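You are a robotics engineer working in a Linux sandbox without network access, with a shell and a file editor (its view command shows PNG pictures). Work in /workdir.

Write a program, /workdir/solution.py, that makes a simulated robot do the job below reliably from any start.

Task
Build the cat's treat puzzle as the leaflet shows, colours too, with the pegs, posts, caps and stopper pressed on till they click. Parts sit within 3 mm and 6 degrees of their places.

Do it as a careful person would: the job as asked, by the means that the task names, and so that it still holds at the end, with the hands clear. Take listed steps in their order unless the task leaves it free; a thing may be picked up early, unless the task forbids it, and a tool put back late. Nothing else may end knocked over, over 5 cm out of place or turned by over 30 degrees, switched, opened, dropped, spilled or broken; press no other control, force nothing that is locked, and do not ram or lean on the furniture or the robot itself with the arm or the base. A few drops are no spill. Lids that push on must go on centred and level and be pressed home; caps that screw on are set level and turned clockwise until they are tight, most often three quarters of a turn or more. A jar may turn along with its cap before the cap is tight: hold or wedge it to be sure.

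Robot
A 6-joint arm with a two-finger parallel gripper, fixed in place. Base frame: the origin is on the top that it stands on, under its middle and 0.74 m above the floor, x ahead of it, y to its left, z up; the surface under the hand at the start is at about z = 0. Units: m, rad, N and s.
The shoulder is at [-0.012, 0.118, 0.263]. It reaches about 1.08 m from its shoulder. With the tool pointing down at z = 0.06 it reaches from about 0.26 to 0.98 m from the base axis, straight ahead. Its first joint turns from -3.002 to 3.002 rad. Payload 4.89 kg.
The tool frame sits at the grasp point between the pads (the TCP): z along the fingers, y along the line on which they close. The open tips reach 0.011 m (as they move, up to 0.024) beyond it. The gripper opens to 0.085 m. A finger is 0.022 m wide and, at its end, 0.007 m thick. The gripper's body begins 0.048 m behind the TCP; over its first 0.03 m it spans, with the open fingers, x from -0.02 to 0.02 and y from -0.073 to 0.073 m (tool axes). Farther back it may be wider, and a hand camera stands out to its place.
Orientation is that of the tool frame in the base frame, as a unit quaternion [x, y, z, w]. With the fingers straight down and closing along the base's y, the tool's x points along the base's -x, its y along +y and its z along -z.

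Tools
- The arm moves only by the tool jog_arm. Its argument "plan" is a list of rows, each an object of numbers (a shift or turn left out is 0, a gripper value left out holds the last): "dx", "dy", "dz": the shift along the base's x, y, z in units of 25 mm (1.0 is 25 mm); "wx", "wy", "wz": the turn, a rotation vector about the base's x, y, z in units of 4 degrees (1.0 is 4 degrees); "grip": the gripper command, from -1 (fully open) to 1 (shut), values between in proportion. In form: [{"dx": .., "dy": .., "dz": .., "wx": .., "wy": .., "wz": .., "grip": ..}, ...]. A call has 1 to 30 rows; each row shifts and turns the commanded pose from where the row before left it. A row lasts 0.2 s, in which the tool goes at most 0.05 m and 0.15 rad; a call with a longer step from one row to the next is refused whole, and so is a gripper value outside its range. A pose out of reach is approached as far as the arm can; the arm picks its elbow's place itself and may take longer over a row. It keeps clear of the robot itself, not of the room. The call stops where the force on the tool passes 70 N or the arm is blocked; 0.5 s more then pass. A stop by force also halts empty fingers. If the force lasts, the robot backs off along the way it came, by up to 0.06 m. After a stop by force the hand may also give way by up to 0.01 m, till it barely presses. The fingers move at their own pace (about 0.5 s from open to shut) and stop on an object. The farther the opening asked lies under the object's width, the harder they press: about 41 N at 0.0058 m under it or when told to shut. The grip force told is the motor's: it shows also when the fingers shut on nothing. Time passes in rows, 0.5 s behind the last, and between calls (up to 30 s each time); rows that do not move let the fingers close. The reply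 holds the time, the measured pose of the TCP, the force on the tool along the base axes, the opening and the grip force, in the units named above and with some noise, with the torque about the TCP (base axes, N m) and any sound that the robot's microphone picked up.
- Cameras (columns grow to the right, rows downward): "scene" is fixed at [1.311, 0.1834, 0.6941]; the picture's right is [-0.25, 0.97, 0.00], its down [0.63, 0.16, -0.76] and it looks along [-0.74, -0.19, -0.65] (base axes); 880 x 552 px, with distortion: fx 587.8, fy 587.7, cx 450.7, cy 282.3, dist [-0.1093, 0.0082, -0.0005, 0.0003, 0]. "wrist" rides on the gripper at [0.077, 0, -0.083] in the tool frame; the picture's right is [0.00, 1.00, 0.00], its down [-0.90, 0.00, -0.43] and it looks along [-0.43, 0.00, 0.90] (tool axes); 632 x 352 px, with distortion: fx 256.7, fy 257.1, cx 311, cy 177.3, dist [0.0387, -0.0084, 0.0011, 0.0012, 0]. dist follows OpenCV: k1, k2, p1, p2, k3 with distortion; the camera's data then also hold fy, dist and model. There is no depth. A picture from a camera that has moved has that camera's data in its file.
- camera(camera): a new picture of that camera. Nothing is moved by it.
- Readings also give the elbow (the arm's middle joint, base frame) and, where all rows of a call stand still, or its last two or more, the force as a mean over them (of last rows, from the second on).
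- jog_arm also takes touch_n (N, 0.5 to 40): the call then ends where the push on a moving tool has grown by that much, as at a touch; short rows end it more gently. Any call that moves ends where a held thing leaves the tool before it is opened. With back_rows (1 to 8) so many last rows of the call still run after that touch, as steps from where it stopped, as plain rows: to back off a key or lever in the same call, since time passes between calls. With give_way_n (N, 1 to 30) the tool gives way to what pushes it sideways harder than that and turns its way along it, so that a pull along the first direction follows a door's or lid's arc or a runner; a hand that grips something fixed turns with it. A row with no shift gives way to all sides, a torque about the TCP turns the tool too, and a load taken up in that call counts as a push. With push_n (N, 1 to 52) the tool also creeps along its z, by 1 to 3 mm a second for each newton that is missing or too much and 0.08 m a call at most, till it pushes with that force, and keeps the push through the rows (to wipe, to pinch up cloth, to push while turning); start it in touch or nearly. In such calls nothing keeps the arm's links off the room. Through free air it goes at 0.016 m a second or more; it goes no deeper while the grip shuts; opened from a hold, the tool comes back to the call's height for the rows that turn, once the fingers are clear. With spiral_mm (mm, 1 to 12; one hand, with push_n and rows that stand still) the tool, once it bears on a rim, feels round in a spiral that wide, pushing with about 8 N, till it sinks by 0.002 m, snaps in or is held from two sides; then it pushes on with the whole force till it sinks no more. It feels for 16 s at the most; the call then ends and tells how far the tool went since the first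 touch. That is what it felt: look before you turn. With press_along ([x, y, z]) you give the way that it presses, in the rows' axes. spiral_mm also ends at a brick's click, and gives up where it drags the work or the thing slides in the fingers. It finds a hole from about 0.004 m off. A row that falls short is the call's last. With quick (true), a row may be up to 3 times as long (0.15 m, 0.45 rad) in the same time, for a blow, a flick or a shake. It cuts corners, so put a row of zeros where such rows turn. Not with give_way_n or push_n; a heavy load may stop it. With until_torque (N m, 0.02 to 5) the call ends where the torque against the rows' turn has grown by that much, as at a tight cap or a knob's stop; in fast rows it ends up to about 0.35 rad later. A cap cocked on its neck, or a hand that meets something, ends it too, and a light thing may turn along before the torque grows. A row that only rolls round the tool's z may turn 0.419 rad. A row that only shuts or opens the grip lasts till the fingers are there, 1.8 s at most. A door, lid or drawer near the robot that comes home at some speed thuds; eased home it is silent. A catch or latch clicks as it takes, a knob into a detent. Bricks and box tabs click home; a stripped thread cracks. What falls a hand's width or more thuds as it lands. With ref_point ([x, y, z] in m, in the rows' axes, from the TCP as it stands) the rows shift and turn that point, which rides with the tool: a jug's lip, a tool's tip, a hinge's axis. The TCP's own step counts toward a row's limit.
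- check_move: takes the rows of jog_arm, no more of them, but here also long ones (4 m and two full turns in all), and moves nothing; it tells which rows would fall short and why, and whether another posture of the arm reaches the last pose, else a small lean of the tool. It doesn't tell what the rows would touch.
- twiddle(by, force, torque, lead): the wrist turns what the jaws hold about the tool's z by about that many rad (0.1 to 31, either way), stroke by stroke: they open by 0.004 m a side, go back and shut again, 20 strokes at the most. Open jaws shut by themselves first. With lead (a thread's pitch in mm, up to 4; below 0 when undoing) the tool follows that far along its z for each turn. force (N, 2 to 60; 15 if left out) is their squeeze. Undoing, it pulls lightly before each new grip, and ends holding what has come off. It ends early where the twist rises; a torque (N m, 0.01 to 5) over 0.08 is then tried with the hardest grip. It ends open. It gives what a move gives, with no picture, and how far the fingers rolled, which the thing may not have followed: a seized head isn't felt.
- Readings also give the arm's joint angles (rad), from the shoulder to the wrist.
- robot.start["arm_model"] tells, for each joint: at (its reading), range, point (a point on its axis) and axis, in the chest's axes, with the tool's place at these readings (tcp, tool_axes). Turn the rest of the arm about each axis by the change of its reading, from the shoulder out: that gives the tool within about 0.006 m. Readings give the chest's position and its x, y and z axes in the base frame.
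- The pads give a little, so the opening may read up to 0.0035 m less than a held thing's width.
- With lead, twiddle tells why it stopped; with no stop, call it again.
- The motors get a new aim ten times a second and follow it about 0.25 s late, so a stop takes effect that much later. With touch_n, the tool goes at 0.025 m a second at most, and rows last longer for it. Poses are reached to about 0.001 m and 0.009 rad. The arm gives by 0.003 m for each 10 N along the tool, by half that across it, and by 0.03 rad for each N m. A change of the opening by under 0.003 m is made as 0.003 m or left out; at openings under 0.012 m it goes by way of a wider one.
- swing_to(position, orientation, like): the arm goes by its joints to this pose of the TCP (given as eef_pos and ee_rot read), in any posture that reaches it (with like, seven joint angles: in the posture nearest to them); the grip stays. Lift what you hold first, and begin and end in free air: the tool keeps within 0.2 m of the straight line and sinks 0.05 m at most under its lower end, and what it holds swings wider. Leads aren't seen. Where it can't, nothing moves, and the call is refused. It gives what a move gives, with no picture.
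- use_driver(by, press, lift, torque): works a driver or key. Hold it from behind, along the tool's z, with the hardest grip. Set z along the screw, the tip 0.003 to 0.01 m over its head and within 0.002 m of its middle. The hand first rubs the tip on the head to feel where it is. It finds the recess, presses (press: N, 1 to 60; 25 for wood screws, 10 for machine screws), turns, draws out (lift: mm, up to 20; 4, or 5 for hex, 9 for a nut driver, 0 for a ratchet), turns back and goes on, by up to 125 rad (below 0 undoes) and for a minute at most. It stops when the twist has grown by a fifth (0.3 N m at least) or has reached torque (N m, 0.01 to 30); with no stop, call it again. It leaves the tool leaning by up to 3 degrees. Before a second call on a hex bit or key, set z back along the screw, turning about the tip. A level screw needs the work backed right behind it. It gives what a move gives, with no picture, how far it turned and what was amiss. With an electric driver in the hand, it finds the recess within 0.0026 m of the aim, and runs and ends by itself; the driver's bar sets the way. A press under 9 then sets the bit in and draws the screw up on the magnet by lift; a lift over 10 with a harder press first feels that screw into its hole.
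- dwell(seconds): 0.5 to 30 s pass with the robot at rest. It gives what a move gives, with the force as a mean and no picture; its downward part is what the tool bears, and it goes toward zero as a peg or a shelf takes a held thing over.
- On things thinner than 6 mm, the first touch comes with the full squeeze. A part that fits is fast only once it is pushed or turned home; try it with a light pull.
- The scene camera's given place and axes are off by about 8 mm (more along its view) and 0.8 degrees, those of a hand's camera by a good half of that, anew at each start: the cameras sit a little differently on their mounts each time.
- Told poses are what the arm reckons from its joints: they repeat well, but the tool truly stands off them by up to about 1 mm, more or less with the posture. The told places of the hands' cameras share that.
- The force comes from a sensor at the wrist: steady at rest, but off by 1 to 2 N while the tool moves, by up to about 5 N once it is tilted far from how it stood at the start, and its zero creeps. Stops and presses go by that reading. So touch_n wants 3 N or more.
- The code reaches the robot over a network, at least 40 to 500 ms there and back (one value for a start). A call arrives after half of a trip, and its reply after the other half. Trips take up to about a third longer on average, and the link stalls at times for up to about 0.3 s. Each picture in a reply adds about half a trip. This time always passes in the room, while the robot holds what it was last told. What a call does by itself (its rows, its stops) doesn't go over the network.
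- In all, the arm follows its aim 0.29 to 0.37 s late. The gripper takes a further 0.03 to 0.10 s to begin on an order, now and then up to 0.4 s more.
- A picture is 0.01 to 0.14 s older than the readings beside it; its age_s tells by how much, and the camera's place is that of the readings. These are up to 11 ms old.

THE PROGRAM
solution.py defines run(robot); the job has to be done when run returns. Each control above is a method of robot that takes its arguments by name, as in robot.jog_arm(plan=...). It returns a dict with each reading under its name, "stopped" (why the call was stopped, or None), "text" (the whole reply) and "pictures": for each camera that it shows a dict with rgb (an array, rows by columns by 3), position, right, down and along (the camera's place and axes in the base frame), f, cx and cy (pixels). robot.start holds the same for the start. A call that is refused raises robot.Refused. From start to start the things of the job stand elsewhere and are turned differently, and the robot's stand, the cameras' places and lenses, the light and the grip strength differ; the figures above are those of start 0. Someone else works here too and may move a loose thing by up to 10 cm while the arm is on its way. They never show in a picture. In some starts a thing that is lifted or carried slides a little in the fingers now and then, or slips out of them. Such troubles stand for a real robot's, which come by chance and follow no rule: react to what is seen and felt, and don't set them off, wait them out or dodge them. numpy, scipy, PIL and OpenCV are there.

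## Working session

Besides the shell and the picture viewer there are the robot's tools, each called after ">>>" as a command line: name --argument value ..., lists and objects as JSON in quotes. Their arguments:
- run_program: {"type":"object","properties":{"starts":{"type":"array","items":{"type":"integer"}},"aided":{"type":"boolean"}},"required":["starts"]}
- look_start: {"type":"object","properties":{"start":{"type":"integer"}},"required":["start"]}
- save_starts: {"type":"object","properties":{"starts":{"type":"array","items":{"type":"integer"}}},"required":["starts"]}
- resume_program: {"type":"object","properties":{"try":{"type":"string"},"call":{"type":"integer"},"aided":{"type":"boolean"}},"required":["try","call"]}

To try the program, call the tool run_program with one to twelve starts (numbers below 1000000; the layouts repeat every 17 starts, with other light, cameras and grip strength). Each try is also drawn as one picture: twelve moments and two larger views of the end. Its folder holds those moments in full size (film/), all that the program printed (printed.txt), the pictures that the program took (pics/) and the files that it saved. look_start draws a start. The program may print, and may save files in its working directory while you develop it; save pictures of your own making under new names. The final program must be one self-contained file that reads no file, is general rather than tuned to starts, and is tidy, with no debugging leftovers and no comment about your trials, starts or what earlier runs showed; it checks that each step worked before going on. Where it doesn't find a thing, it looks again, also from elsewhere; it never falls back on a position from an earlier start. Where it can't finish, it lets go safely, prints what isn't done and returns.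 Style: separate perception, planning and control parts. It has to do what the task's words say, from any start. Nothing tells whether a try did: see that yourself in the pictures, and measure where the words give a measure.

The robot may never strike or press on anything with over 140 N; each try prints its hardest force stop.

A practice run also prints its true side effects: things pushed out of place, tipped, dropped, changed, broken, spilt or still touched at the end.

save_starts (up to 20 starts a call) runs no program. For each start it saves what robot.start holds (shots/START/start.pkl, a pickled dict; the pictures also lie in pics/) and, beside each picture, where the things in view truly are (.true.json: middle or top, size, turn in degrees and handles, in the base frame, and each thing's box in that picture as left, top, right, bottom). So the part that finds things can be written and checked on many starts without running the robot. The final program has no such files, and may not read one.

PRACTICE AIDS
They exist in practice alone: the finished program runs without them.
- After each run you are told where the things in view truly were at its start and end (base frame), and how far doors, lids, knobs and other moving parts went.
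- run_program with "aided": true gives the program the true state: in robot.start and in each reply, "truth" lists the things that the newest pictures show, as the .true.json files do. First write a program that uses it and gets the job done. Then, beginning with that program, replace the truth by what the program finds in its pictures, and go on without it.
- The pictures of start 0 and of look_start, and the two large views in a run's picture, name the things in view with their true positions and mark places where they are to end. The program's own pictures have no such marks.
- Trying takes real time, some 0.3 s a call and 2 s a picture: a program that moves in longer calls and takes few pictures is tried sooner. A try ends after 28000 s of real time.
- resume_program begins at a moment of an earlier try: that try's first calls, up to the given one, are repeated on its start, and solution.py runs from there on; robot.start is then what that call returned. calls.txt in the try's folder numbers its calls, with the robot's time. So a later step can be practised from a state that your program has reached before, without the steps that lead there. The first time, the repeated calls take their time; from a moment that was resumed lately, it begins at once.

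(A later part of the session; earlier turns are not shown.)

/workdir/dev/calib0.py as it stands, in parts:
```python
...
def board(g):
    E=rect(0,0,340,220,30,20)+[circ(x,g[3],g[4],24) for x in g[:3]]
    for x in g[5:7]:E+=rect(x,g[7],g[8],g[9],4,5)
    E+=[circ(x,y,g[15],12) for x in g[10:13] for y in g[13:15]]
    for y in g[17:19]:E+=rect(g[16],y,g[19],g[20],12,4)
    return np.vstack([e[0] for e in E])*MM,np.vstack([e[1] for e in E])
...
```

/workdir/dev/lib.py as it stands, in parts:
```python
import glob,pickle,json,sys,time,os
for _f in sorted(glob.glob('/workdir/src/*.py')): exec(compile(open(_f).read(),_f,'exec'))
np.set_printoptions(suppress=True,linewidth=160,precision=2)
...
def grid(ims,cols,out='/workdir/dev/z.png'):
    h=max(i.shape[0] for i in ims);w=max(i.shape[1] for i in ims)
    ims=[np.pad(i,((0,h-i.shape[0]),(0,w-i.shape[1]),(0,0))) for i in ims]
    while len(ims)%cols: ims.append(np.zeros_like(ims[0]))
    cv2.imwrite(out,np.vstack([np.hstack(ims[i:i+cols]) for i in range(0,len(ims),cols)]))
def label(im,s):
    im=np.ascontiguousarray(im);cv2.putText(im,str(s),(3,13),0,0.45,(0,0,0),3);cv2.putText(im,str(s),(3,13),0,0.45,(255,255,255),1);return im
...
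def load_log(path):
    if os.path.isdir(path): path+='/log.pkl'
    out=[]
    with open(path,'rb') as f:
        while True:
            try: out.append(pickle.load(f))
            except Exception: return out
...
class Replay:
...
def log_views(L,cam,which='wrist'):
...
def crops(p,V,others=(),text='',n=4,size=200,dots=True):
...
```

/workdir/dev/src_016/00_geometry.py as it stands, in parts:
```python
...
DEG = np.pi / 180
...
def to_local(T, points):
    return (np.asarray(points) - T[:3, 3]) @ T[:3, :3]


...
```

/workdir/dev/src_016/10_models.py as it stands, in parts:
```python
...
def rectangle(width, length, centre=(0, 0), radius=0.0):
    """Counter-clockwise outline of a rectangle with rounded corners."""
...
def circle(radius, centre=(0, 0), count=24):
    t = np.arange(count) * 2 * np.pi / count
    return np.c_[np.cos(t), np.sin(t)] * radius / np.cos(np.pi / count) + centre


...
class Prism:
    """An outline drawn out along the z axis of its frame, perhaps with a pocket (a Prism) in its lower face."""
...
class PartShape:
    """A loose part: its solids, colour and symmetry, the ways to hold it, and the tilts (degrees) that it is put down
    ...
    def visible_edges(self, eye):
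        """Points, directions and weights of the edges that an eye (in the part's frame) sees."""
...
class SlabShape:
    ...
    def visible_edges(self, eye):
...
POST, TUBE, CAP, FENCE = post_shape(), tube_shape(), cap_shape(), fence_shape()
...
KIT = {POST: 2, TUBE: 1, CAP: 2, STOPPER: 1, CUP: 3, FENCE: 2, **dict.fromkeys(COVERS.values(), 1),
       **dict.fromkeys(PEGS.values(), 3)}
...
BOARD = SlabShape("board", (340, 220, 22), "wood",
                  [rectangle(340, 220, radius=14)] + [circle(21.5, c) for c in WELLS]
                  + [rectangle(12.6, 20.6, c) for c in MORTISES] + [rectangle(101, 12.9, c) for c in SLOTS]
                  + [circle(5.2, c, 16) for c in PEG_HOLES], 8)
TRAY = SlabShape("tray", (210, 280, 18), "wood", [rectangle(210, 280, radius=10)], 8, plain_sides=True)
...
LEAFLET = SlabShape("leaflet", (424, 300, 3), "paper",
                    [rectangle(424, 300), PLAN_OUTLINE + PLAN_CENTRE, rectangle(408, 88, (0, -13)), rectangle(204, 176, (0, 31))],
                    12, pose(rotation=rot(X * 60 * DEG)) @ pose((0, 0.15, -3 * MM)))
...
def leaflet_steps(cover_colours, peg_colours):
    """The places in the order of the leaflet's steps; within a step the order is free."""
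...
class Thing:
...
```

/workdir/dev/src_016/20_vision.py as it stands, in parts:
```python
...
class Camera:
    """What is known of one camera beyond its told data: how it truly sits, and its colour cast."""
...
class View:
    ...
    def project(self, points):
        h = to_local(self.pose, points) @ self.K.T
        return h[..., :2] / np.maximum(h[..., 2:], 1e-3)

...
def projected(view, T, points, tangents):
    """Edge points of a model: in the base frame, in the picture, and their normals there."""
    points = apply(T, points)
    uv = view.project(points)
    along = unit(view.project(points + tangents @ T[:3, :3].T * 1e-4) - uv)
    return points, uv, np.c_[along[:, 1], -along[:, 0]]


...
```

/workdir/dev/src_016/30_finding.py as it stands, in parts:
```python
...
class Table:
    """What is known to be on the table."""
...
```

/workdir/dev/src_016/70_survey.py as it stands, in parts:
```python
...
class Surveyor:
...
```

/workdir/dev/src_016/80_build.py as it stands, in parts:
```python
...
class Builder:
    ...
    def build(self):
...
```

View /workdir/dev/z.png

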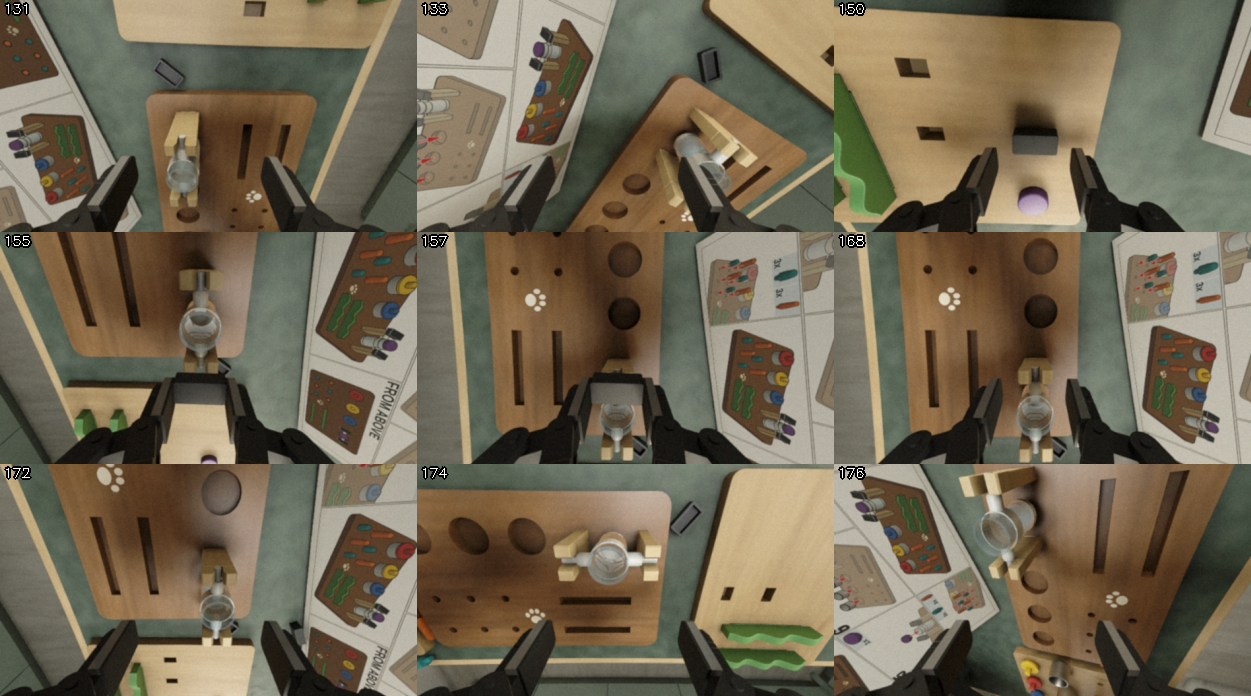

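```bash
cd /workdir && cat src/20_vision.py | sed -n 1,330p; cat dev/cap_loads.py dev/show_loads.py dev/t_load.py
```

```text
# ======================================================================================
# Perception: pictures, and fitting models to them
# ======================================================================================

EDGE_BINS = 12
UNSEEN = 0.3                    # the evidence granted to a model point that a picture cannot show


def ramp(value, zero, one):
    return np.clip((value - zero) / (one - zero), 0, 1)


def sample(image, uv, interpolation=cv2.INTER_LINEAR, outside=0):
    """Image values at pixel positions given as a (rows, columns, 2) array."""
    return cv2.remap(image, np.asarray(uv, np.float32), None, interpolation, borderValue=outside)


class Camera:
    """What is known of one camera beyond its told data: how it truly sits, and its colour cast."""

    def __init__(self):
        self.mount = np.eye(4)
        self.gains = np.ones(3, np.float32)
        self.calibrated = False


class View:
    """An undistorted picture with the pose of its camera, and for the wrist camera that of the hand."""

    def __init__(self, picture, camera, tool=None, opening=None):
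        self.camera, self.tool, self.opening = camera, tool, opening
        self.K = np.array([[picture["f"], 0, picture["cx"]], [0, picture.get("fy", picture["f"]), picture["cy"]], [0, 0, 1]])
        rgb = np.ascontiguousarray(picture["rgb"][..., :3])
        self.height, self.width = rgb.shape[:2]
        lens = np.asarray(picture.get("dist", np.zeros(5)), float)
        u, v = cv2.initUndistortRectifyMap(self.K, lens, None, self.K, (self.width, self.height), cv2.CV_32FC1)
        self.rgb = cv2.remap(rgb, u, v, cv2.INTER_CUBIC, borderMode=cv2.BORDER_REPLICATE)
        self.framed = ((u > 2) & (v > 2) & (u < self.width - 3) & (v < self.height - 3)).astype(np.uint8)
        axes = np.c_[picture["right"], picture["down"], picture["along"]]
        self.told = pose(picture["position"], Rotation.from_matrix(axes).as_matrix())
        self.explained = np.zeros((2, self.height, self.width), np.uint8)
        self.cache = {}

    def cached(self, key, make, variant=None):
        """What make gives; of several variants only the latest is kept, to save memory."""
        if key not in self.cache or self.cache[key][0] != variant:
            self.cache[key] = variant, make()
        return self.cache[key][1]

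    @property
    def pose(self):
        return self.told @ self.camera.mount

    @property
    def eye(self):
        return self.pose[:3, 3]

    def project(self, points):
        h = to_local(self.pose, points) @ self.K.T
        return h[..., :2] / np.maximum(h[..., 2:], 1e-3)

    def rays(self, uv):
        return unit(np.c_[uv, np.ones(len(uv))] @ np.linalg.inv(self.K).T @ self.pose[:3, :3].T)

    def shows(self, points):
        """Whether points fall in the picture and beside the hand."""
        return sample(self.open_area, self.project(points)[None], cv2.INTER_NEAREST)[0] > 0

    @property
    def open_area(self):
        def make():
            mask = self.framed.copy()
            if self.tool is not None:
                margin = (0.7 if self.camera.calibrated else 9) * MM
                for low, high in hand_boxes(self.opening)[:13]:
                    points = np.maximum(corners(low - margin, high + margin), (-1, -1, -0.08))
                    hull = cv2.convexHull(np.clip(self.project(apply(self.tool, points)), -4e3, 4e3).astype(np.int32))
                    cv2.fillConvexPoly(mask, hull, 0)
            return mask
        return self.cached("open", make)

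    def unhidden(self, points, others):
        """Whether points are seen past the hand and past other things."""
        seen = sample(self.framed, self.project(points)[None], cv2.INTER_NEAREST)[0] > 0
        if self.tool is not None and self.camera.calibrated:
            boxes = hand_boxes(self.opening)[:13, :, None]
            margin = np.array([1.0, -0.3, 1.0]) * MM
            seen &= ~box_hides(to_local(self.tool, points), to_local(self.tool, self.eye),
                               boxes[:, 0] - margin, boxes[:, 1] + margin).any(axis=0)
        else:
            seen &= self.shows(points)
        eye = self.eye
        for other in others:
            ray, towards = unit(points[seen] - eye), other.centre - eye
            if (np.linalg.norm(np.cross(ray, towards), axis=1) < other.shape.radius).any():
                seen[seen] = ~other.hides(points[seen], eye)
        return seen

    @property
    def lab(self):
        """The picture in a colour space in which changes of hue count more than shading."""
        def make():
            smooth = cv2.GaussianBlur(self.rgb.astype(np.float32) / 255, (0, 0), 0.6)
            return cv2.cvtColor(smooth, cv2.COLOR_RGB2Lab) * np.float32([1, 1.3, 1.3])
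        return self.cached("lab", make)

    @property
    def hsv(self):
        """Hue, saturation and brightness relative to the whole picture, without the camera's cast."""
        def make():
            smooth = cv2.GaussianBlur(self.rgb.astype(np.float32) / 255, (0, 0), 0.8) * self.camera.gains
            hsv = cv2.cvtColor(smooth, cv2.COLOR_RGB2HSV)
            hsv[..., 2] /= np.median(hsv[..., 2][self.open_area > 0]) + 0.02
            return hsv.astype(np.float16)
        return self.cached("hsv", make).astype(np.float32)

    def colour(self, name):
        """How much each pixel looks like a named colour, from 0 to 1."""
        return self.cached("colour", lambda: colour_likeness(name, self.hsv).astype(np.float32), name)

    def hue(self, name):
        """How near each pixel's hue is to a named colour's, however pale or dark it is printed."""
        return ramp(np.abs((self.hsv[..., 0] - np.mean(COLOURS[name][0]) + 180) % 360 - 180), 50, 10)

    def disregard(self, bodies, lines):
        """Takes what known things cover (sets of points) and the lines that they draw (poses of slabs) out of searches."""
        self.explained = np.zeros((2, self.height, self.width), np.uint8)
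        for points in bodies:
            points = points[to_local(self.pose, points)[:, 2] > 0.02]
            if len(points) > 2:
                cv2.fillConvexPoly(self.explained[0], cv2.convexHull(np.clip(self.project(points), -4e3, 4e3).astype(np.int32)), 1)
        self.explained[0] = cv2.dilate(self.explained[0], np.ones((5, 5), np.uint8))
        for slab in lines:
            points, tangents, _ = slab.shape.visible_edges(to_local(slab.pose, self.eye))
            ends = apply(slab.pose, points[:, None] + tangents[:, None] * [[-4 * MM], [4 * MM]])
            ends = ends[to_local(self.pose, ends)[..., 2].min(axis=1) > 0.02]
            cv2.polylines(self.explained[1], list(np.round(self.project(ends)).astype(np.int32)), False, 1, 3)
        for key in ("tint", "maps", "activity"):
            self.cache.pop(key, None)

    @property
    def searched(self):
        return (self.open_area > 0) & (self.explained[0] == 0)

    def tint(self, name):
        """The likeness to a colour, neutral where something else is in the way."""
        return self.cached("tint", lambda: np.where(self.searched, self.colour(name), np.float32(UNSEEN)), name)

    def _edges(self):
        """The direction of the colour gradient, and the pixels on faint and on strong edges that are not explained."""
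        def make():
            lab = cv2.GaussianBlur(self.lab, (0, 0), 0.7)
            gx, gy = (cv2.Sobel(lab, cv2.CV_32F, a, 1 - a) / 8 for a in (1, 0))
            xx, yy, xy = (gx * gx).sum(axis=2), (gy * gy).sum(axis=2), (gx * gy).sum(axis=2)
            angle = 0.5 * np.arctan2(2 * xy, xx - yy)
            strength = np.sqrt(xx + yy) / (lab[..., 0] + 20) * 1e4
            dx, dy = ((strength * f(angle)).astype(np.int16) for f in (np.cos, np.sin))
            return angle.astype(np.float16), [cv2.Canny(dx, dy, t * 0.6, t, L2gradient=True) > 0 for t in (170, 450)]
        angle, levels = self.cached("edges", make)
        return angle.astype(np.float32), [level & self.searched & (self.explained[1] == 0) for level in levels]

    def edge_maps(self, blur):
        """For each edge direction, how near each pixel is to such an edge; the maps are stacked downward."""
        def make():
            (angle, levels), maps = self._edges(), []
            falling = (np.exp(-(np.arange(256) / 8 / blur) ** 2 / 2) * 127).astype(np.uint8)
            for k in range(EDGE_BINS):
                alike = np.cos(2 * (angle - k * np.pi / EDGE_BINS)) > np.cos(2 * 15 * DEG)
                near = [cv2.distanceTransform((~(level & alike)).astype(np.uint8), cv2.DIST_L2, 3) for level in levels]
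                evidence = sum(cv2.LUT(cv2.convertScaleAbs(d, alpha=8), falling) for d in near)
                maps.append(np.where(self.searched, evidence, np.uint8(UNSEEN * 255)))
            return np.vstack(maps)
        return self.cached("maps", make, blur)

    @property
    def activity(self):
        """Whether edges of differing directions that nothing explains are near each pixel."""
        def make():
            angle, levels = self._edges()
            total, a, b = (cv2.blur((levels[0] * f).astype(np.float32), (41, 41)) for f in (1, np.cos(2 * angle), np.sin(2 * angle)))
            return np.where(self.searched, ramp((total - np.hypot(a, b)) * 41 ** 2, 5, 25), UNSEEN).astype(np.float32)
        return self.cached("activity", make)


# name: (hue range in degrees, saturation range, range of brightness relative to the picture)
COLOURS = {
    "red": ((348, 372), (0.3, 1), (0.4, 9)),
    "orange": ((17, 32), (0.66, 1), (0.7, 9)),
    "yellow": ((45, 60), (0.33, 1), (0.7, 9)),
    "green": ((85, 126), (0.26, 1), (0.3, 9)),
    "teal": ((168, 196), (0.36, 1), (0.25, 9)),
    "blue": ((208, 232), (0.28, 1), (0.3, 9)),
    "purple": ((255, 320), (0.18, 1), (0.3, 9)),
    "wood": ((10, 48), (0.12, 0.85), (0.3, 9)),
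    "paper": (None, (0, 0.25), (0.9, 9)),
    "white": (None, (0, 0.22), (0.8, 9)),
    "black": (None, (0, 0.35), (0, 0.7)),
}


def colour_likeness(name, hsv):
    hues, saturations, values = COLOURS[name]
    likeness = np.ones(hsv.shape[:-1], np.float32)
    if hues:
        likeness *= ramp(np.abs((hsv[..., 0] - np.mean(hues) + 180) % 360 - 180) - np.ptp(hues) / 2, 4, 0)
    for channel, (low, high), soft in ((1, saturations, 0.08), (2, values, 0.15)):
        likeness *= ramp(hsv[..., channel], low - soft, low) * ramp(hsv[..., channel], high + soft, high)
    return likeness


def projected(view, T, points, tangents):
    """Edge points of a model: in the base frame, in the picture, and their normals there."""
    points = apply(T, points)
    uv = view.project(points)
    along = unit(view.project(points + tangents @ T[:3, :3].T * 1e-4) - uv)
    return points, uv, np.c_[along[:, 1], -along[:, 0]]


@functools.lru_cache(maxsize=None)
def sketch(shape, direction):
    """Up to 64 of a model's edge points as they show from a direction (a tuple of whole numbers)."""
    points, tangents, weight = shape.visible_edges(shape.centre + max(0.25, 3 * shape.radius) * unit(direction))
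    keep = np.unique(np.linspace(0, len(points) - 1, min(64, len(points))).astype(int))
    return points[keep], tangents[keep], (weight[keep] / weight[keep].sum()).astype(np.float32)


def sweep(shape, poses, shifts, views, blur):
    """Scores every pose at every shift (in the base frame) by the edges and the colour that the views show."""
    total = np.zeros((len(poses), len(shifts)), np.float32)
    for view in views:
        maps, eye, onto = view.edge_maps(blur), view.eye, view.K @ view.pose[:3, :3].T
        moves = (shifts @ onto.T).astype(np.float32).T.copy()

        def pixels(points):
            h = ((points - eye) @ onto.T).astype(np.float32)
            nearness = 1 / np.maximum(h[:, 2:] + moves[2], np.float32(1e-3))
            return (h[:, :1] + moves[0]) * nearness, (h[:, 1:2] + moves[1]) * nearness

        for row, T in zip(total, poses):
            points, tangents, weight = sketch(shape, tuple(np.round(7 * unit(to_local(T, eye) - shape.centre)).astype(int)))
            if len(points) < 5:
                row += UNSEEN
                continue
            points, _, normal = projected(view, T, points, tangents)
            bins = np.round(np.arctan2(normal[:, 1], normal[:, 0]) / np.pi * EDGE_BINS) % EDGE_BINS
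            u, v = pixels(points)
            v = np.clip(v, 0, view.height - 1) + (bins[:, None] * view.height).astype(np.float32)
            score = weight @ cv2.remap(maps, u, v, cv2.INTER_NEAREST, borderValue=UNSEEN * 255) / 255
            if shape.colour:
                tint = cv2.remap(view.tint(shape.colour), *pixels(apply(T, shape.core)), cv2.INTER_NEAREST, borderValue=UNSEEN)
                score = 0.6 * score + 0.4 * tint.mean(axis=0)
            row += score
    return total / len(views)


@dataclass
class Matches:
    """Model edge points in one view, each with the nearest edge that the picture has along its normal."""
    view: View
    points: np.ndarray          # in the model's frame
    normal: np.ndarray
    target: np.ndarray
    weight: np.ndarray
    strength: np.ndarray        # 0 where no edge was found, 1 for a clear one

    def residuals(self, T):
        """Distances in pixels, and their gradients with respect to the points' places in the base frame."""
        camera, K = self.view.pose, self.view.K
        world = apply(T, self.points)
        local = to_local(camera, world)
        scaled = self.normal * (K[0, 0], K[1, 1]) / local[:, 2:]
        gradient = np.c_[scaled, -(scaled * local[:, :2]).sum(axis=1) / local[:, 2]] @ camera[:3, :3].T
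        return ((self.view.project(world) - self.target) * self.normal).sum(axis=1), gradient, world


def match_edges(view, shape, T, reach, others):
    points, tangents, weight = shape.visible_edges(to_local(T, view.eye))
    points, uv, normal = projected(view, T, points, tangents)
    seen = view.unhidden(points, others) if len(points) else np.zeros(0, bool)
    if seen.sum() < 4:
        return None
    points, uv, normal, weight = points[seen], uv[seen], normal[seen], weight[seen]
    steps = np.arange(-reach - 1, reach + 1.01, 0.5)
    line = uv[:, None] + steps[:, None] * normal[:, None]
    beside = np.c_[-normal[:, 1], normal[:, 0]][:, None] * 0.8
    profile = (sample(view.lab, line + beside, cv2.INTER_CUBIC) + sample(view.lab, line - beside, cv2.INTER_CUBIC)) / 2
    change = np.linalg.norm(profile[:, 2:] - profile[:, :-2], axis=2)
    steps, middle = steps[2:-2], change[:, 1:-1]
    contrast = middle / (profile[:, 2:-2, 0] + 20) * ((middle >= change[:, :-2]) & (middle >= change[:, 2:]))
    best = (np.sqrt(np.minimum(contrast, 0.2)) * np.exp(-(steps / reach) ** 2 / 2)).argmax(axis=1)
    rows = np.arange(len(best))
    a, b, c = (change[rows, best + k] for k in range(3))
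    offset = steps[best] + 0.25 * np.clip((a - c) / np.minimum(a - 2 * b + c, -1e-6), -2, 2)
    return Matches(view, to_local(T, points), normal, uv + offset[:, None] * normal, weight,
                   ramp(contrast[rows, best], 0.015, 0.06))


def nudged(T, step, pivot):
    """The pose shifted by step[:3] and turned by step[3:] about a point of its own."""
    R = rot(step[3:]) @ T[:3, :3]
    return pose(apply(T, pivot) + step[:3] - R @ pivot, R)


def stiffness(shift, turn, axes=np.eye(3)):
    """Prior information on a pose from the spreads (mm, degrees) of its shifts and turns along given axes."""
    information = np.zeros((6, 6))
    information[:3, :3] = axes @ np.diag(1 / (np.array(shift, float) * MM) ** 2) @ axes.T
    information[3:, 3:] = axes @ np.diag(1 / (np.array(turn, float) * DEG) ** 2) @ axes.T
    return information


LOOSE = stiffness((10, 10, 10), (20, 20, 20))
LEVEL = stiffness((20, 20, 0.3), (0.1, 0.1, 20))
FIXED = stiffness((0.05, 0.05, 0.05), (0.01, 0.01, 0.01))


def fit(shape, start, views, prior=LOOSE, others=(), reaches=(4, 3, 2, 1.5), shaded=False):
    """Pulls a model onto the edges in the views; gives a Thing scored by how much of it they confirm."""
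    T = start
    for reach in reaches:
        found = [m for m in (match_edges(view, shape, T, reach, others) for view in views) if m]
        for _ in range(3):
            offset = np.r_[apply(T, shape.centre) - apply(start, shape.centre), rotvec(T[:3, :3] @ start[:3, :3].T)]
            normal_matrix, pull = prior.copy(), prior @ offset
            for m in found:
                residual, gradient, world = m.residuals(T)
                J = np.c_[gradient, np.cross(world - apply(T, shape.centre), gradient)]
                weight = m.weight * m.strength / (1 + (residual / (0.3 * reach)) ** 2)
                normal_matrix += J.T @ (J * weight[:, None])
import sys,pickle
exec(open('/workdir/dev/lib.py').read())
run_=sys.argv[1]
rob=Replay(run_)
caps=[]
_fl=fit_load
def fit_load(load,view,others):
    r=_fl(load,view,others)
    caps.append(dict(call=rob.count,shape=load.shape.name,prior=load.pose,post=r.pose,score=r.score,mount=view.camera.mount,gains=view.camera.gains,pinch=b.pilot.pinch.width,board=b.table.board.pose))
    return r
print=lambda *a,**k:None
b=Builder(rob)
try: b.build()
except EndOfLog as e: sys.stdout.write('end %s\n'%e)
pickle.dump(caps,open(run_+'/loads.pkl','wb'))
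sys.stdout.write('%d caps, count %d\n'%(len(caps),rob.count))
exec(open('/workdir/dev/lib.py').read())
run_=sys.argv[1];calls=[int(a) for a in sys.argv[2:]]
L=load_log(run_);caps=pickle.load(open(run_+'/loads.pkl','rb'))
SH={s.name:s for s in KIT}
cam=Camera();cam.mount=caps[0]['mount'];cam.gains=caps[0]['gains'];cam.calibrated=True
V={v.call:v for v in log_views(L,cam)}
ims=[]
for c in caps:
    if c['call'] not in calls: continue
    v=V[c['call']];s=SH[c['shape']]
    k=2.5
    im=cv2.resize(v.rgb[:,:,::-1],None,fx=k,fy=k,interpolation=cv2.INTER_CUBIC)
    for T,col in ((c['prior'],(255,0,255)),):
        t=Thing(s,v.tool@T)
        P,tg,w=s.visible_edges(to_local(t.pose,v.eye));P,uv,n=projected(v,t.pose,P,tg)
        ok=v.unhidden(P,[])
        for q in uv[ok]: cv2.circle(im,(int((q[0]+.5)*k),int((q[1]+.5)*k)),1,col,-1)
    im=im[int(100*k):int(290*k),int(235*k):int(395*k)]
    ims.append(label(im,f"{c['call']} {c['shape']} {c['score']:.2f}"))
grid(ims,4)
exec(open('/workdir/dev/lib.py').read())
SH={s.name:s for s in KIT}
for run_ in sys.argv[1:]:
    L=load_log(run_);caps=pickle.load(open(run_+'/loads.pkl','rb'))
    cam=Camera();cam.mount=caps[0]['mount'];cam.gains=caps[0]['gains'];cam.calibrated=True
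    V={v.call:v for v in log_views(L,cam)};prev=None
    for c in caps:
        fresh=prev is None or not np.allclose(prev,c['prior']);prev=c['post']
        if fresh:
            print(c['call'],c['shape'][:8],end='');fit_load(Thing(SH[c['shape']],c['prior']),V[c['call']])
```

```bash
cd /workdir && cat > dev/capture.py <<'EOF'
# replay a run with the src it was made with; saves in-hand fits and table states
import sys,pickle,os
src=sys.argv[2]
exec(open('/workdir/dev/lib.py').read().replace("/workdir/src/*.py",src+"/*.py"))
run_=sys.argv[1]
rob=Replay(run_,int(sys.argv[3]) if len(sys.argv)>3 else None)
caps=[];states=[]
_fl=fit_load
def fit_load(load,view):
    r=_fl(load,view)
    caps.append(dict(call=rob.count,shape=load.shape.name,prior=load.pose,post=r.pose,score=r.score,mount=view.camera.mount,gains=view.camera.gains,pinch=b.pilot.pinch.width,board=b.table.board.pose))
    return r
def state(tag,part=None):
    t=b.table
    states.append(dict(call=rob.count,tag=tag,part=part and (part.shape.name,part.pose),loose=[(p.shape.name,p.pose,p.score) for p in t.loose],seated=[(p.shape.name,p.spot) for p in t.seated],slabs=[(s.shape.name,s.pose) for s in t.slabs],mount=b.hand.wrist_camera.mount,gains=b.hand.wrist_camera.gains,tool=b.hand.tool))
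_ex=Surveyor.examine
def examine(self,part):
    state('before',part);r=_ex(self,part);state('after',part);return r
Surveyor.examine=examine
print=lambda *a,**k:None
b=Builder(rob)
try: b.build()
except EndOfLog as e: sys.stdout.write('end %s\n'%e)
state('end')
pickle.dump(caps,open(run_+'/loads.pkl','wb'));pickle.dump(states,open(run_+'/states.pkl','wb'))
sys.stdout.write('%s %d caps, count %d\n'%(run_,len(caps),rob.count))
EOF
export OMP_NUM_THREADS=1; (python dev/capture.py runs/016_start15 /workdir/dev/src_016 1000; for s in 0 1 2; do python dev/capture.py runs/016_start$s /workdir/dev/src_016; done) > dev/cap_a.txt 2>&1 &
(for s in 16 13 10 7; do python dev/capture.py runs/016_start$s /workdir/dev/src_016; done) > dev/cap_b.txt 2>&1 &
cd /workdir; sed -n 330,406p src/20_vision.py; grep -hE "load " runs/016_start*/trace.txt | wc -l; for s in 0 1 2 7 10 13 16; do echo == $s; grep -E "take|load |touch [0-9-]|SPIRAL" runs/016_start$s/trace.txt | grep -A3 "take cap" | grep -v "^--" | cut -c1-130; done
```

```text
                normal_matrix += J.T @ (J * weight[:, None])
                pull += J.T @ (weight * residual)
            T = nudged(T, -np.linalg.solve(normal_matrix, pull), shape.centre)
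    return judged(shape, T, views, others, shaded)


def judged(shape, T, views, others=(), shaded=False):
    """A Thing scored by the share of its edges, and unless the hand shades it of its colour, that the views bear out."""
    edge_sum, edge_weight, tints, colour = 0.0, 12.0, [], None if shaded else shape.colour
    for view in views:
        m = match_edges(view, shape, T, 2, others)
        if m:
            edge_sum += (m.weight * m.strength * np.exp(-m.residuals(T)[0] ** 2 / (2 * 0.8 ** 2))).sum()
            edge_weight += m.weight.sum()
        if m and colour:
            core = apply(T, shape.core)
            seen = view.unhidden(core, [o for o in others if isinstance(o.shape, PartShape)]) & view.shows(core)
            tints += list(sample(view.colour(colour), view.project(core)[None])[0][seen])
    tint = ramp(np.sum(tints) / (len(tints) + 2), 0, 0.6) if colour else 1.0
    score = edge_sum / edge_weight * (0.3 + 0.7 * tint) / shape.clarity
    return Thing(shape, T, float(score), float((score - 0.3) * edge_weight), float(edge_weight))


def calibrate(camera, views, board, board_prior=stiffness((30, 30, 1), (0.2, 0.2, 20)),
              mount_prior=stiffness((6, 6, 6), (1, 1, 1))):
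    """Finds how a camera truly sits, together with the board's pose, from views of the board."""
    T = board
    prior = np.zeros((12, 12))
    prior[:6, :6], prior[6:, 6:] = board_prior, mount_prior
    for reach in (12, 10, 8, 6, 4, 3, 2, 1.5, 1.5)[3 if camera.calibrated else 0:]:
        found = [m for m in (match_edges(view, BOARD, T, reach, ()) for view in views) if m]
        for _ in range(3):
            offset = np.r_[T[:3, 3] - board[:3, 3], rotvec(T[:3, :3] @ board[:3, :3].T),
                           camera.mount[:3, 3], rotvec(camera.mount[:3, :3])]
            normal_matrix, pull = prior.copy(), prior @ offset
            for m in found:
                residual, gradient, world = m.residuals(T)
                inner, local = gradient @ m.view.pose[:3, :3], to_local(m.view.pose, world)
                J = np.c_[gradient, np.cross(world - T[:3, 3], gradient), -inner, -np.cross(local, inner)]
                weight = m.strength / (1 + (residual / (0.3 * reach)) ** 2)
                normal_matrix += J.T @ (J * weight[:, None])
                pull += J.T @ (weight * residual)
            step = -np.linalg.solve(normal_matrix, pull)
            T = nudged(T, step[:6], np.zeros(3))
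            camera.mount = camera.mount @ pose(step[6:9], rot(step[9:]))
    camera.calibrated = True
    for view in views:
        view.cache.clear()
    return judged(BOARD, T, views)


def peaks(scores, poses, shifts, count, apart):
    """The best poses of a sweep that differ from each other by a distance or by a large turn."""
    chosen = []
    for flat in np.argsort(-scores, axis=None)[:60 * count]:
        i, j = np.unravel_index(flat, scores.shape)
        T = shifted(poses[i], shifts[j])
        if all(gap(T, other)[0] > apart or gap(T, other)[1] > 25 * DEG for _, other in chosen):
            chosen.append((scores[i, j], T))
            if len(chosen) == count:
                break
    return chosen


def find_slab(shape, views, centre, half, yaws=np.arange(0, 360, 4) * DEG, others=(), count=10):
    """Searches a square of the table for the board, a tray or the leaflet; gives the fits, best first."""
    poses = [flat_pose(centre[0], centre[1], 0, yaw) for yaw in yaws]
    shifts = square_grid(half, 0.009)
    for other in others:
        shifts = shifts[np.linalg.norm(shifts[:, :2] + centre[:2] - other.centre[:2], axis=1) > (0.11 if shape is LEAFLET else 0.19)]
    prior = LEVEL if views[0].camera.calibrated else stiffness((30, 30, 6), (0.7, 0.7, 20))
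    fits = []
    for _, rough in peaks(sweep(shape, poses, shifts, views, 5.0), poses, shifts, count, 0.03):
        turned, near = [rough @ flat_pose(0, 0, 0, turn * DEG) for turn in range(-5, 6)], square_grid(0.024, 0.003)
        _, T = peaks(sweep(shape, turned, near, views, 2.0), turned, near, 1, 0)[0]
        fits.append(fit(shape, T, views, prior, others, (5, 4, 3, 2, 2)))
    return sorted(fits, key=lambda thing: -thing.score)
215
== 0
[128]   take cap tilt 0 [779.16  84.68  24.69]
[139]       load 0.48 [-0.1  -0.02 -0.16] | swung 0.69 [-1.14 -0.05  1.2 ] -11.6 70
[141]       touch 1.7 [0.1 0.6 1. ] False
[154]   take cap tilt 0 [751.15 200.02  24.75]
[166]       load 0.56 [-0.14  0.11 -0.43] | swung 0.68 [-0.96  0.14  0.82] -10.3 70
[168]       touch 1.6 [0.2 0.1 0.9] False
[182]   take stopper tilt 0 [804.27 252.84  19.76]
== 1
[135]   take cap tilt 1 [ 685.56 -348.99   22.23]
[148]       load 0.52 [-0.08 -0.06 -0.12] | swung 0.64 [-1.3  -0.14  1.67] -11.5 70
[150]       touch 6.2 [-0.6 -0.2  1.1] False
[151]       SPIRAL [-0.16 -1.49 -0.76] [-1.23  0.15  6.65] False  it sank and bears again, or is h
[165]   take cap tilt 1 [ 599.14 -509.49   22.42]
[176]       load 0.45 [0.14 0.01 0.71] | swung 0.61 [-1.18 -0.06  2.23] -15.7 70
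[179]       touch 7.4 [-0.6  0.5  0.9] False
[180]       SPIRAL [ 1.24 -1.07  0.92] [-0.89  0.7   7.09] False  it sank and bears again, or is h
== 2
[139]   take cap tilt 78 [ 718.12 -389.53   25.66]
[161]   take cap tilt 0 [ 712.8  -448.17   24.32]
[175]       load 0.44 [-0.04 -0.04 -0.33] | swung 0.58 [ 1.03 -0.05 -1.17] 18.7 70
[178]       touch 8.1 [-0.2 -0.5  1.7] False
[179]       SPIRAL [ 0.44 -0.58  1.59] [-0.65 -0.75  8.51] False  it sank and bears again, or is h
[194]   take cap tilt 32 [ 772.91 -415.92   24.48]
[208]   take cap tilt 24 [ 773.3  -416.33   23.87]
[221]       load 0.36 [-1.23  0.02 -3.55] | swung 0.47 [-4.71  0.02  4.7 ] -38.9 70
[223]       load 0.45 [-0.12 -0.   -0.38] | swung 0.57 [-1.83  0.06  5.68] -42.3 70
[225]       touch 11.0 [-0.4 -0.1  0.6] False
== 7
[133]   take cap tilt 0 [ 647.61 -378.53   24.73]
[153]   take cap tilt 7 [ 718.92 -346.95   23.45]
[166]       load 0.43 [ 0.14 -0.09  0.9 ] | swung 0.42 [ 0.14 -0.08  0.85] -0.8 70
[169]       touch 8.3 [-0.3  0.9  0.8] False
[170]       SPIRAL [-1.34 -0.14  0.59] [-0.48  1.5   7.26] False  it sank and bears again, or is h
[184]   take cap tilt 0 [ 720.26 -406.54   24.59]
[196]       load 0.43 [-0.05 -0.   -0.1 ] | swung 0.57 [-1.23 -0.02  1.43] -17.4 70
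[198]       touch 6.3 [-0.9  1.  -0.6] False
[199]       SPIRAL [-1.09  3.4   1.32] [0.   1.49 6.8 ] False  it sank and bears again, or is h
== 10
[126]   take cap tilt 5 [805.71 218.56  23.83]
[137]       load 0.45 [0.1  0.04 0.65] | swung 0.48 [-1.09 -0.03  2.69] -14.7 70
[139]       touch 1.2 [ 0.9 -1.   2. ] False
[153]   take cap tilt 0 [844.   240.38  24.59]
[165]       load 0.51 [-0.13  0.04 -0.42] | swung 0.59 [-1.47  0.08  1.49] -12.3 70
[168]       touch -0.0 [-0.2 -0.6  0.9] False
[182]   take stopper tilt 0 [889.31 318.62  19.24]
== 13
[135]   take cap tilt 0 [ 741.92 -438.     24.49]
[152]       load 0.49 [-0.1   0.06 -0.35] | swung 0.64 [-1.22 -0.06  1.55] -18.4 70
[156]       touch 1.9 [-0.3  0.2  0.7] False
[170]   take cap tilt 0 [ 832.09 -473.07   24.49]
[181]       load 0.52 [0.17 0.09 1.08] | swung 0.63 [-1.01  0.12  2.53] -16.6 70
[183]       touch 7.1 [-0.1 -0.2  1.3] False
[184]       SPIRAL [0.44 0.37 0.39] [-0.85  0.38  7.78] False  it sank and bears again, or is h
== 16
[134]   take cap tilt 0 [ 727.42 -403.22   24.69]
[150]       load 0.28 [0.08 0.02 0.5 ] | swung 0.52 [-0.91  0.03  1.47] -16.8 70
[152]       load 0.61 [-0.02 -0.05 -0.12] | swung 0.62 [-0.61 -0.11  0.64] -0.1 70
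[156]       touch 8.6 [-0.2 -0.4  0.9] False
[183]   take cap tilt 6 [ 789.64 -430.91   23.92]
[202]   take cap tilt 0 [ 792.12 -450.03   24.8 ]
[216]       load 0.33 [-0.    0.07  0.1 ] | swung 0.52 [-0.95  0.06  1.29] -14.8 70
[218]       touch 1.5 [-0.5  0.2  0.9] False
[232]   take stopper tilt 0 [ 857.31 -397.2    19.57]
```

```bash
cd /workdir && sleep 200; cat dev/cap_a.txt dev/cap_b.txt; cat > dev/show_caps.py <<'EOF'
exec(open('/workdir/dev/lib.py').read())
ims=[]
for a in sys.argv[1:]:
    run_,calls=a.split(':');calls=[int(c) for c in calls.split(',')]
    L=load_log(run_);caps=pickle.load(open(run_+'/loads.pkl','rb'))
    SH={s.name:s for s in KIT}
    cam=Camera();cam.mount=caps[0]['mount'];cam.gains=caps[0]['gains'];cam.calibrated=True
    V={v.call:v for v in log_views(L[:max(calls)+1],cam)}
    for c in caps:
        if c['call'] not in calls: continue
        v=V[c['call']];s=SH[c['shape']];k=3.5
        im=cv2.resize(v.rgb[:,:,::-1],None,fx=k,fy=k,interpolation=cv2.INTER_CUBIC)
        im=(255*(im/255.)**0.6).astype(np.uint8)
        t=Thing(s,v.tool@c['prior']);u,w=v.project(t.centre)*k
        crop=lambda im:im[int(w-140):int(w+140),int(u-200):int(u+200)].copy()
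        ims.append(label(crop(im),a))
        P,tg,ww=s.visible_edges(to_local(t.pose,v.eye));P,uv,n=projected(v,t.pose,P,tg)
        for q in uv: cv2.circle(im,(int((q[0]+.5)*k),int((q[1]+.5)*k)),1,(255,0,255),-1)
        ims.append(label(crop(im),f"{c['call']} {c['shape']} {c['score']:.2f}"))
grid(ims,4)
EOF
```

```text
end 1000 camera
runs/016_start15 29 caps, count 1000
runs/016_start16 23 caps, count 745
runs/016_start13 21 caps, count 637
```

```bash
cd /workdir && export OMP_NUM_THREADS=1; python dev/show_caps.py runs/016_start15:155,287,227 runs/016_start16:150,216 runs/016_start13:152
```

```text
(no output)
```

View /workdir/dev/z.png

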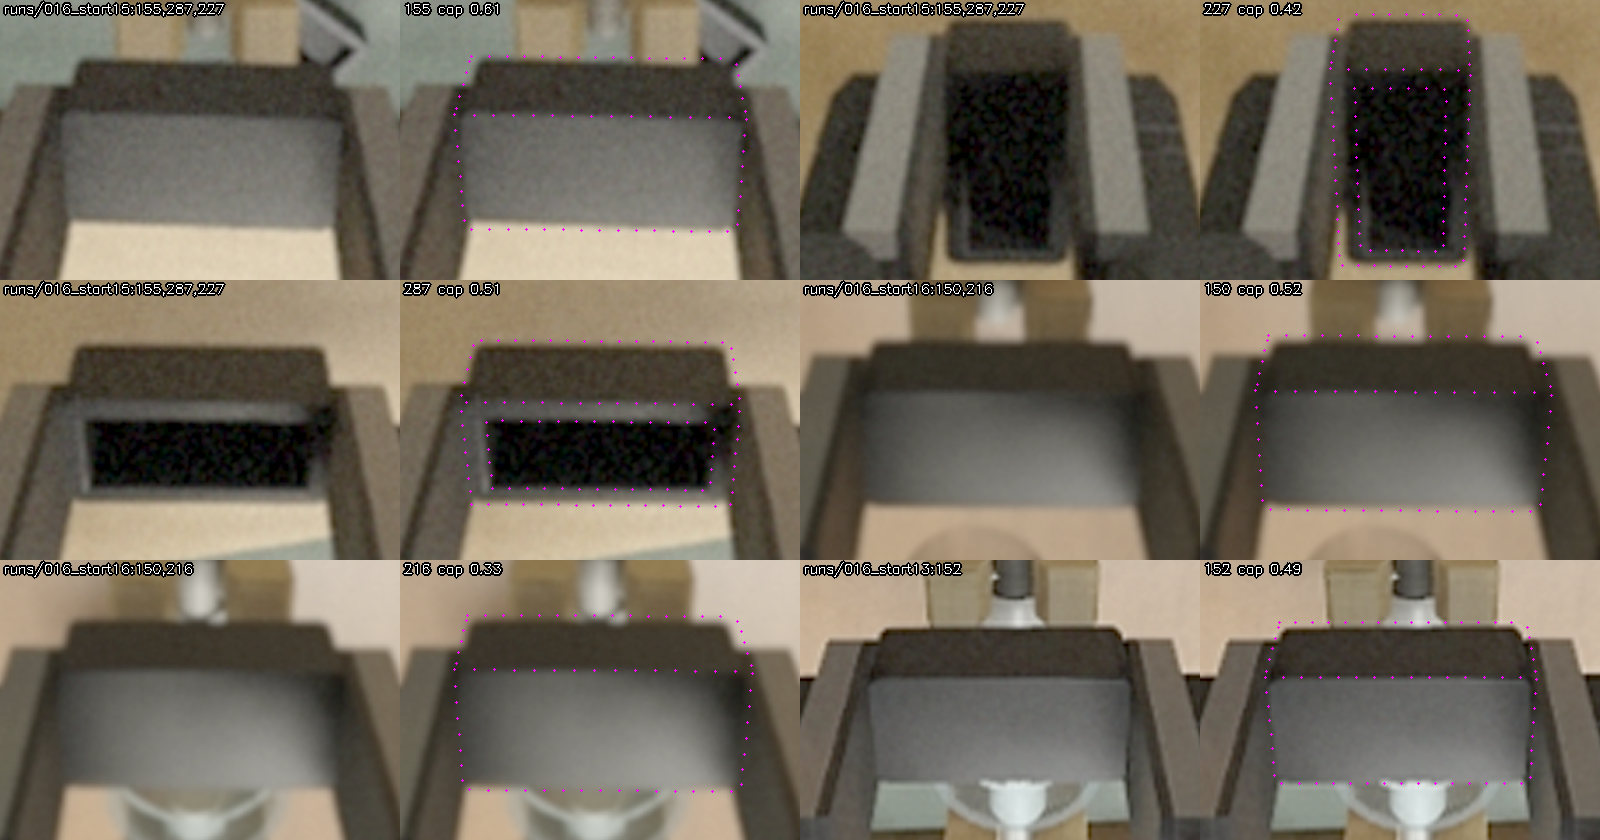

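```bash
cd /workdir && sleep 120; cat dev/cap_a.txt dev/cap_b.txt; cat > dev/t_cap.py <<'EOF'
exec(open('/workdir/dev/lib.py').read())
def shapes(): return {s.name:s for s in (*KIT,BOARD,TRAY,LEAFLET)}
def table_from(st):
    SH=shapes();tb=Table();sl=[Thing(SH[n],p) for n,p in st['slabs']];tb.board,tb.leaflet,tb.trays=sl[0],sl[1],sl[2:]
    tb.loose=[Thing(SH[n],p,s) for n,p,s in st['loose']]
    steps=leaflet_steps(['red','yellow','blue'],['orange','teal','orange','teal','orange','teal']);tb.places=[p for s in steps for p in s]
    tb.seated=[p for n,s in st['seated'] for p in tb.places if p.shape.name==n and p.spot==s]
    return tb
def cases(runs,name,most=400):
    out=[]
    for run_ in runs:
        if not os.path.exists(run_+'/states.pkl'): continue
        S=pickle.load(open(run_+'/states.pkl','rb'));L=load_log(run_)[:most]
        cam=Camera();cam.mount,cam.gains,cam.calibrated=S[0]['mount'],S[0]['gains'],True
        V=log_views(L,cam)
        for a,b in zip(S[::2],S[1::2]):
            if a['part'] and a['part'][0]==name and b['call']<most:
                out.append((run_[-7:]+':%d'%b['call'],a,b,[v for v in V if a['call']<v.call<=b['call']]))
    return out
def cap_variant(w,l,h,crease,pw=12.6,pl=30.6):
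    block = Prism(rectangle(w, l), (13.4-h)/2, (13.4+h)/2, pocket=Prism(rectangle(pw, pl), -9, 10))
    return PartShape("cap", (19, 37, 13.4), "black", [block], CAP.pinches, False, (0, 25, 90, 180), crease=crease)
if __name__=='__main__' and sys.argv[0].endswith('t_cap.py'):
    C=cases(sorted(glob.glob('runs/016_start*')),'cap')
    pickle.dump(None,open('/dev/null','wb'))
    ims=[]
    for tag,a,b,V in C:
        p=Thing(CAP,b['part'][1]);ims+=crops(p,V,text=tag+' %d'%(p.tilt/DEG),n=2,size=160,dots=False)
    grid(ims,10);print(len(C))
EOF
export OMP_NUM_THREADS=1; python dev/t_cap.py
```

```text
end 1000 camera
runs/016_start15 29 caps, count 1000
runs/016_start0 20 caps, count 648
runs/016_start16 23 caps, count 745
runs/016_start13 21 caps, count 637
runs/016_start10 21 caps, count 664
21
```

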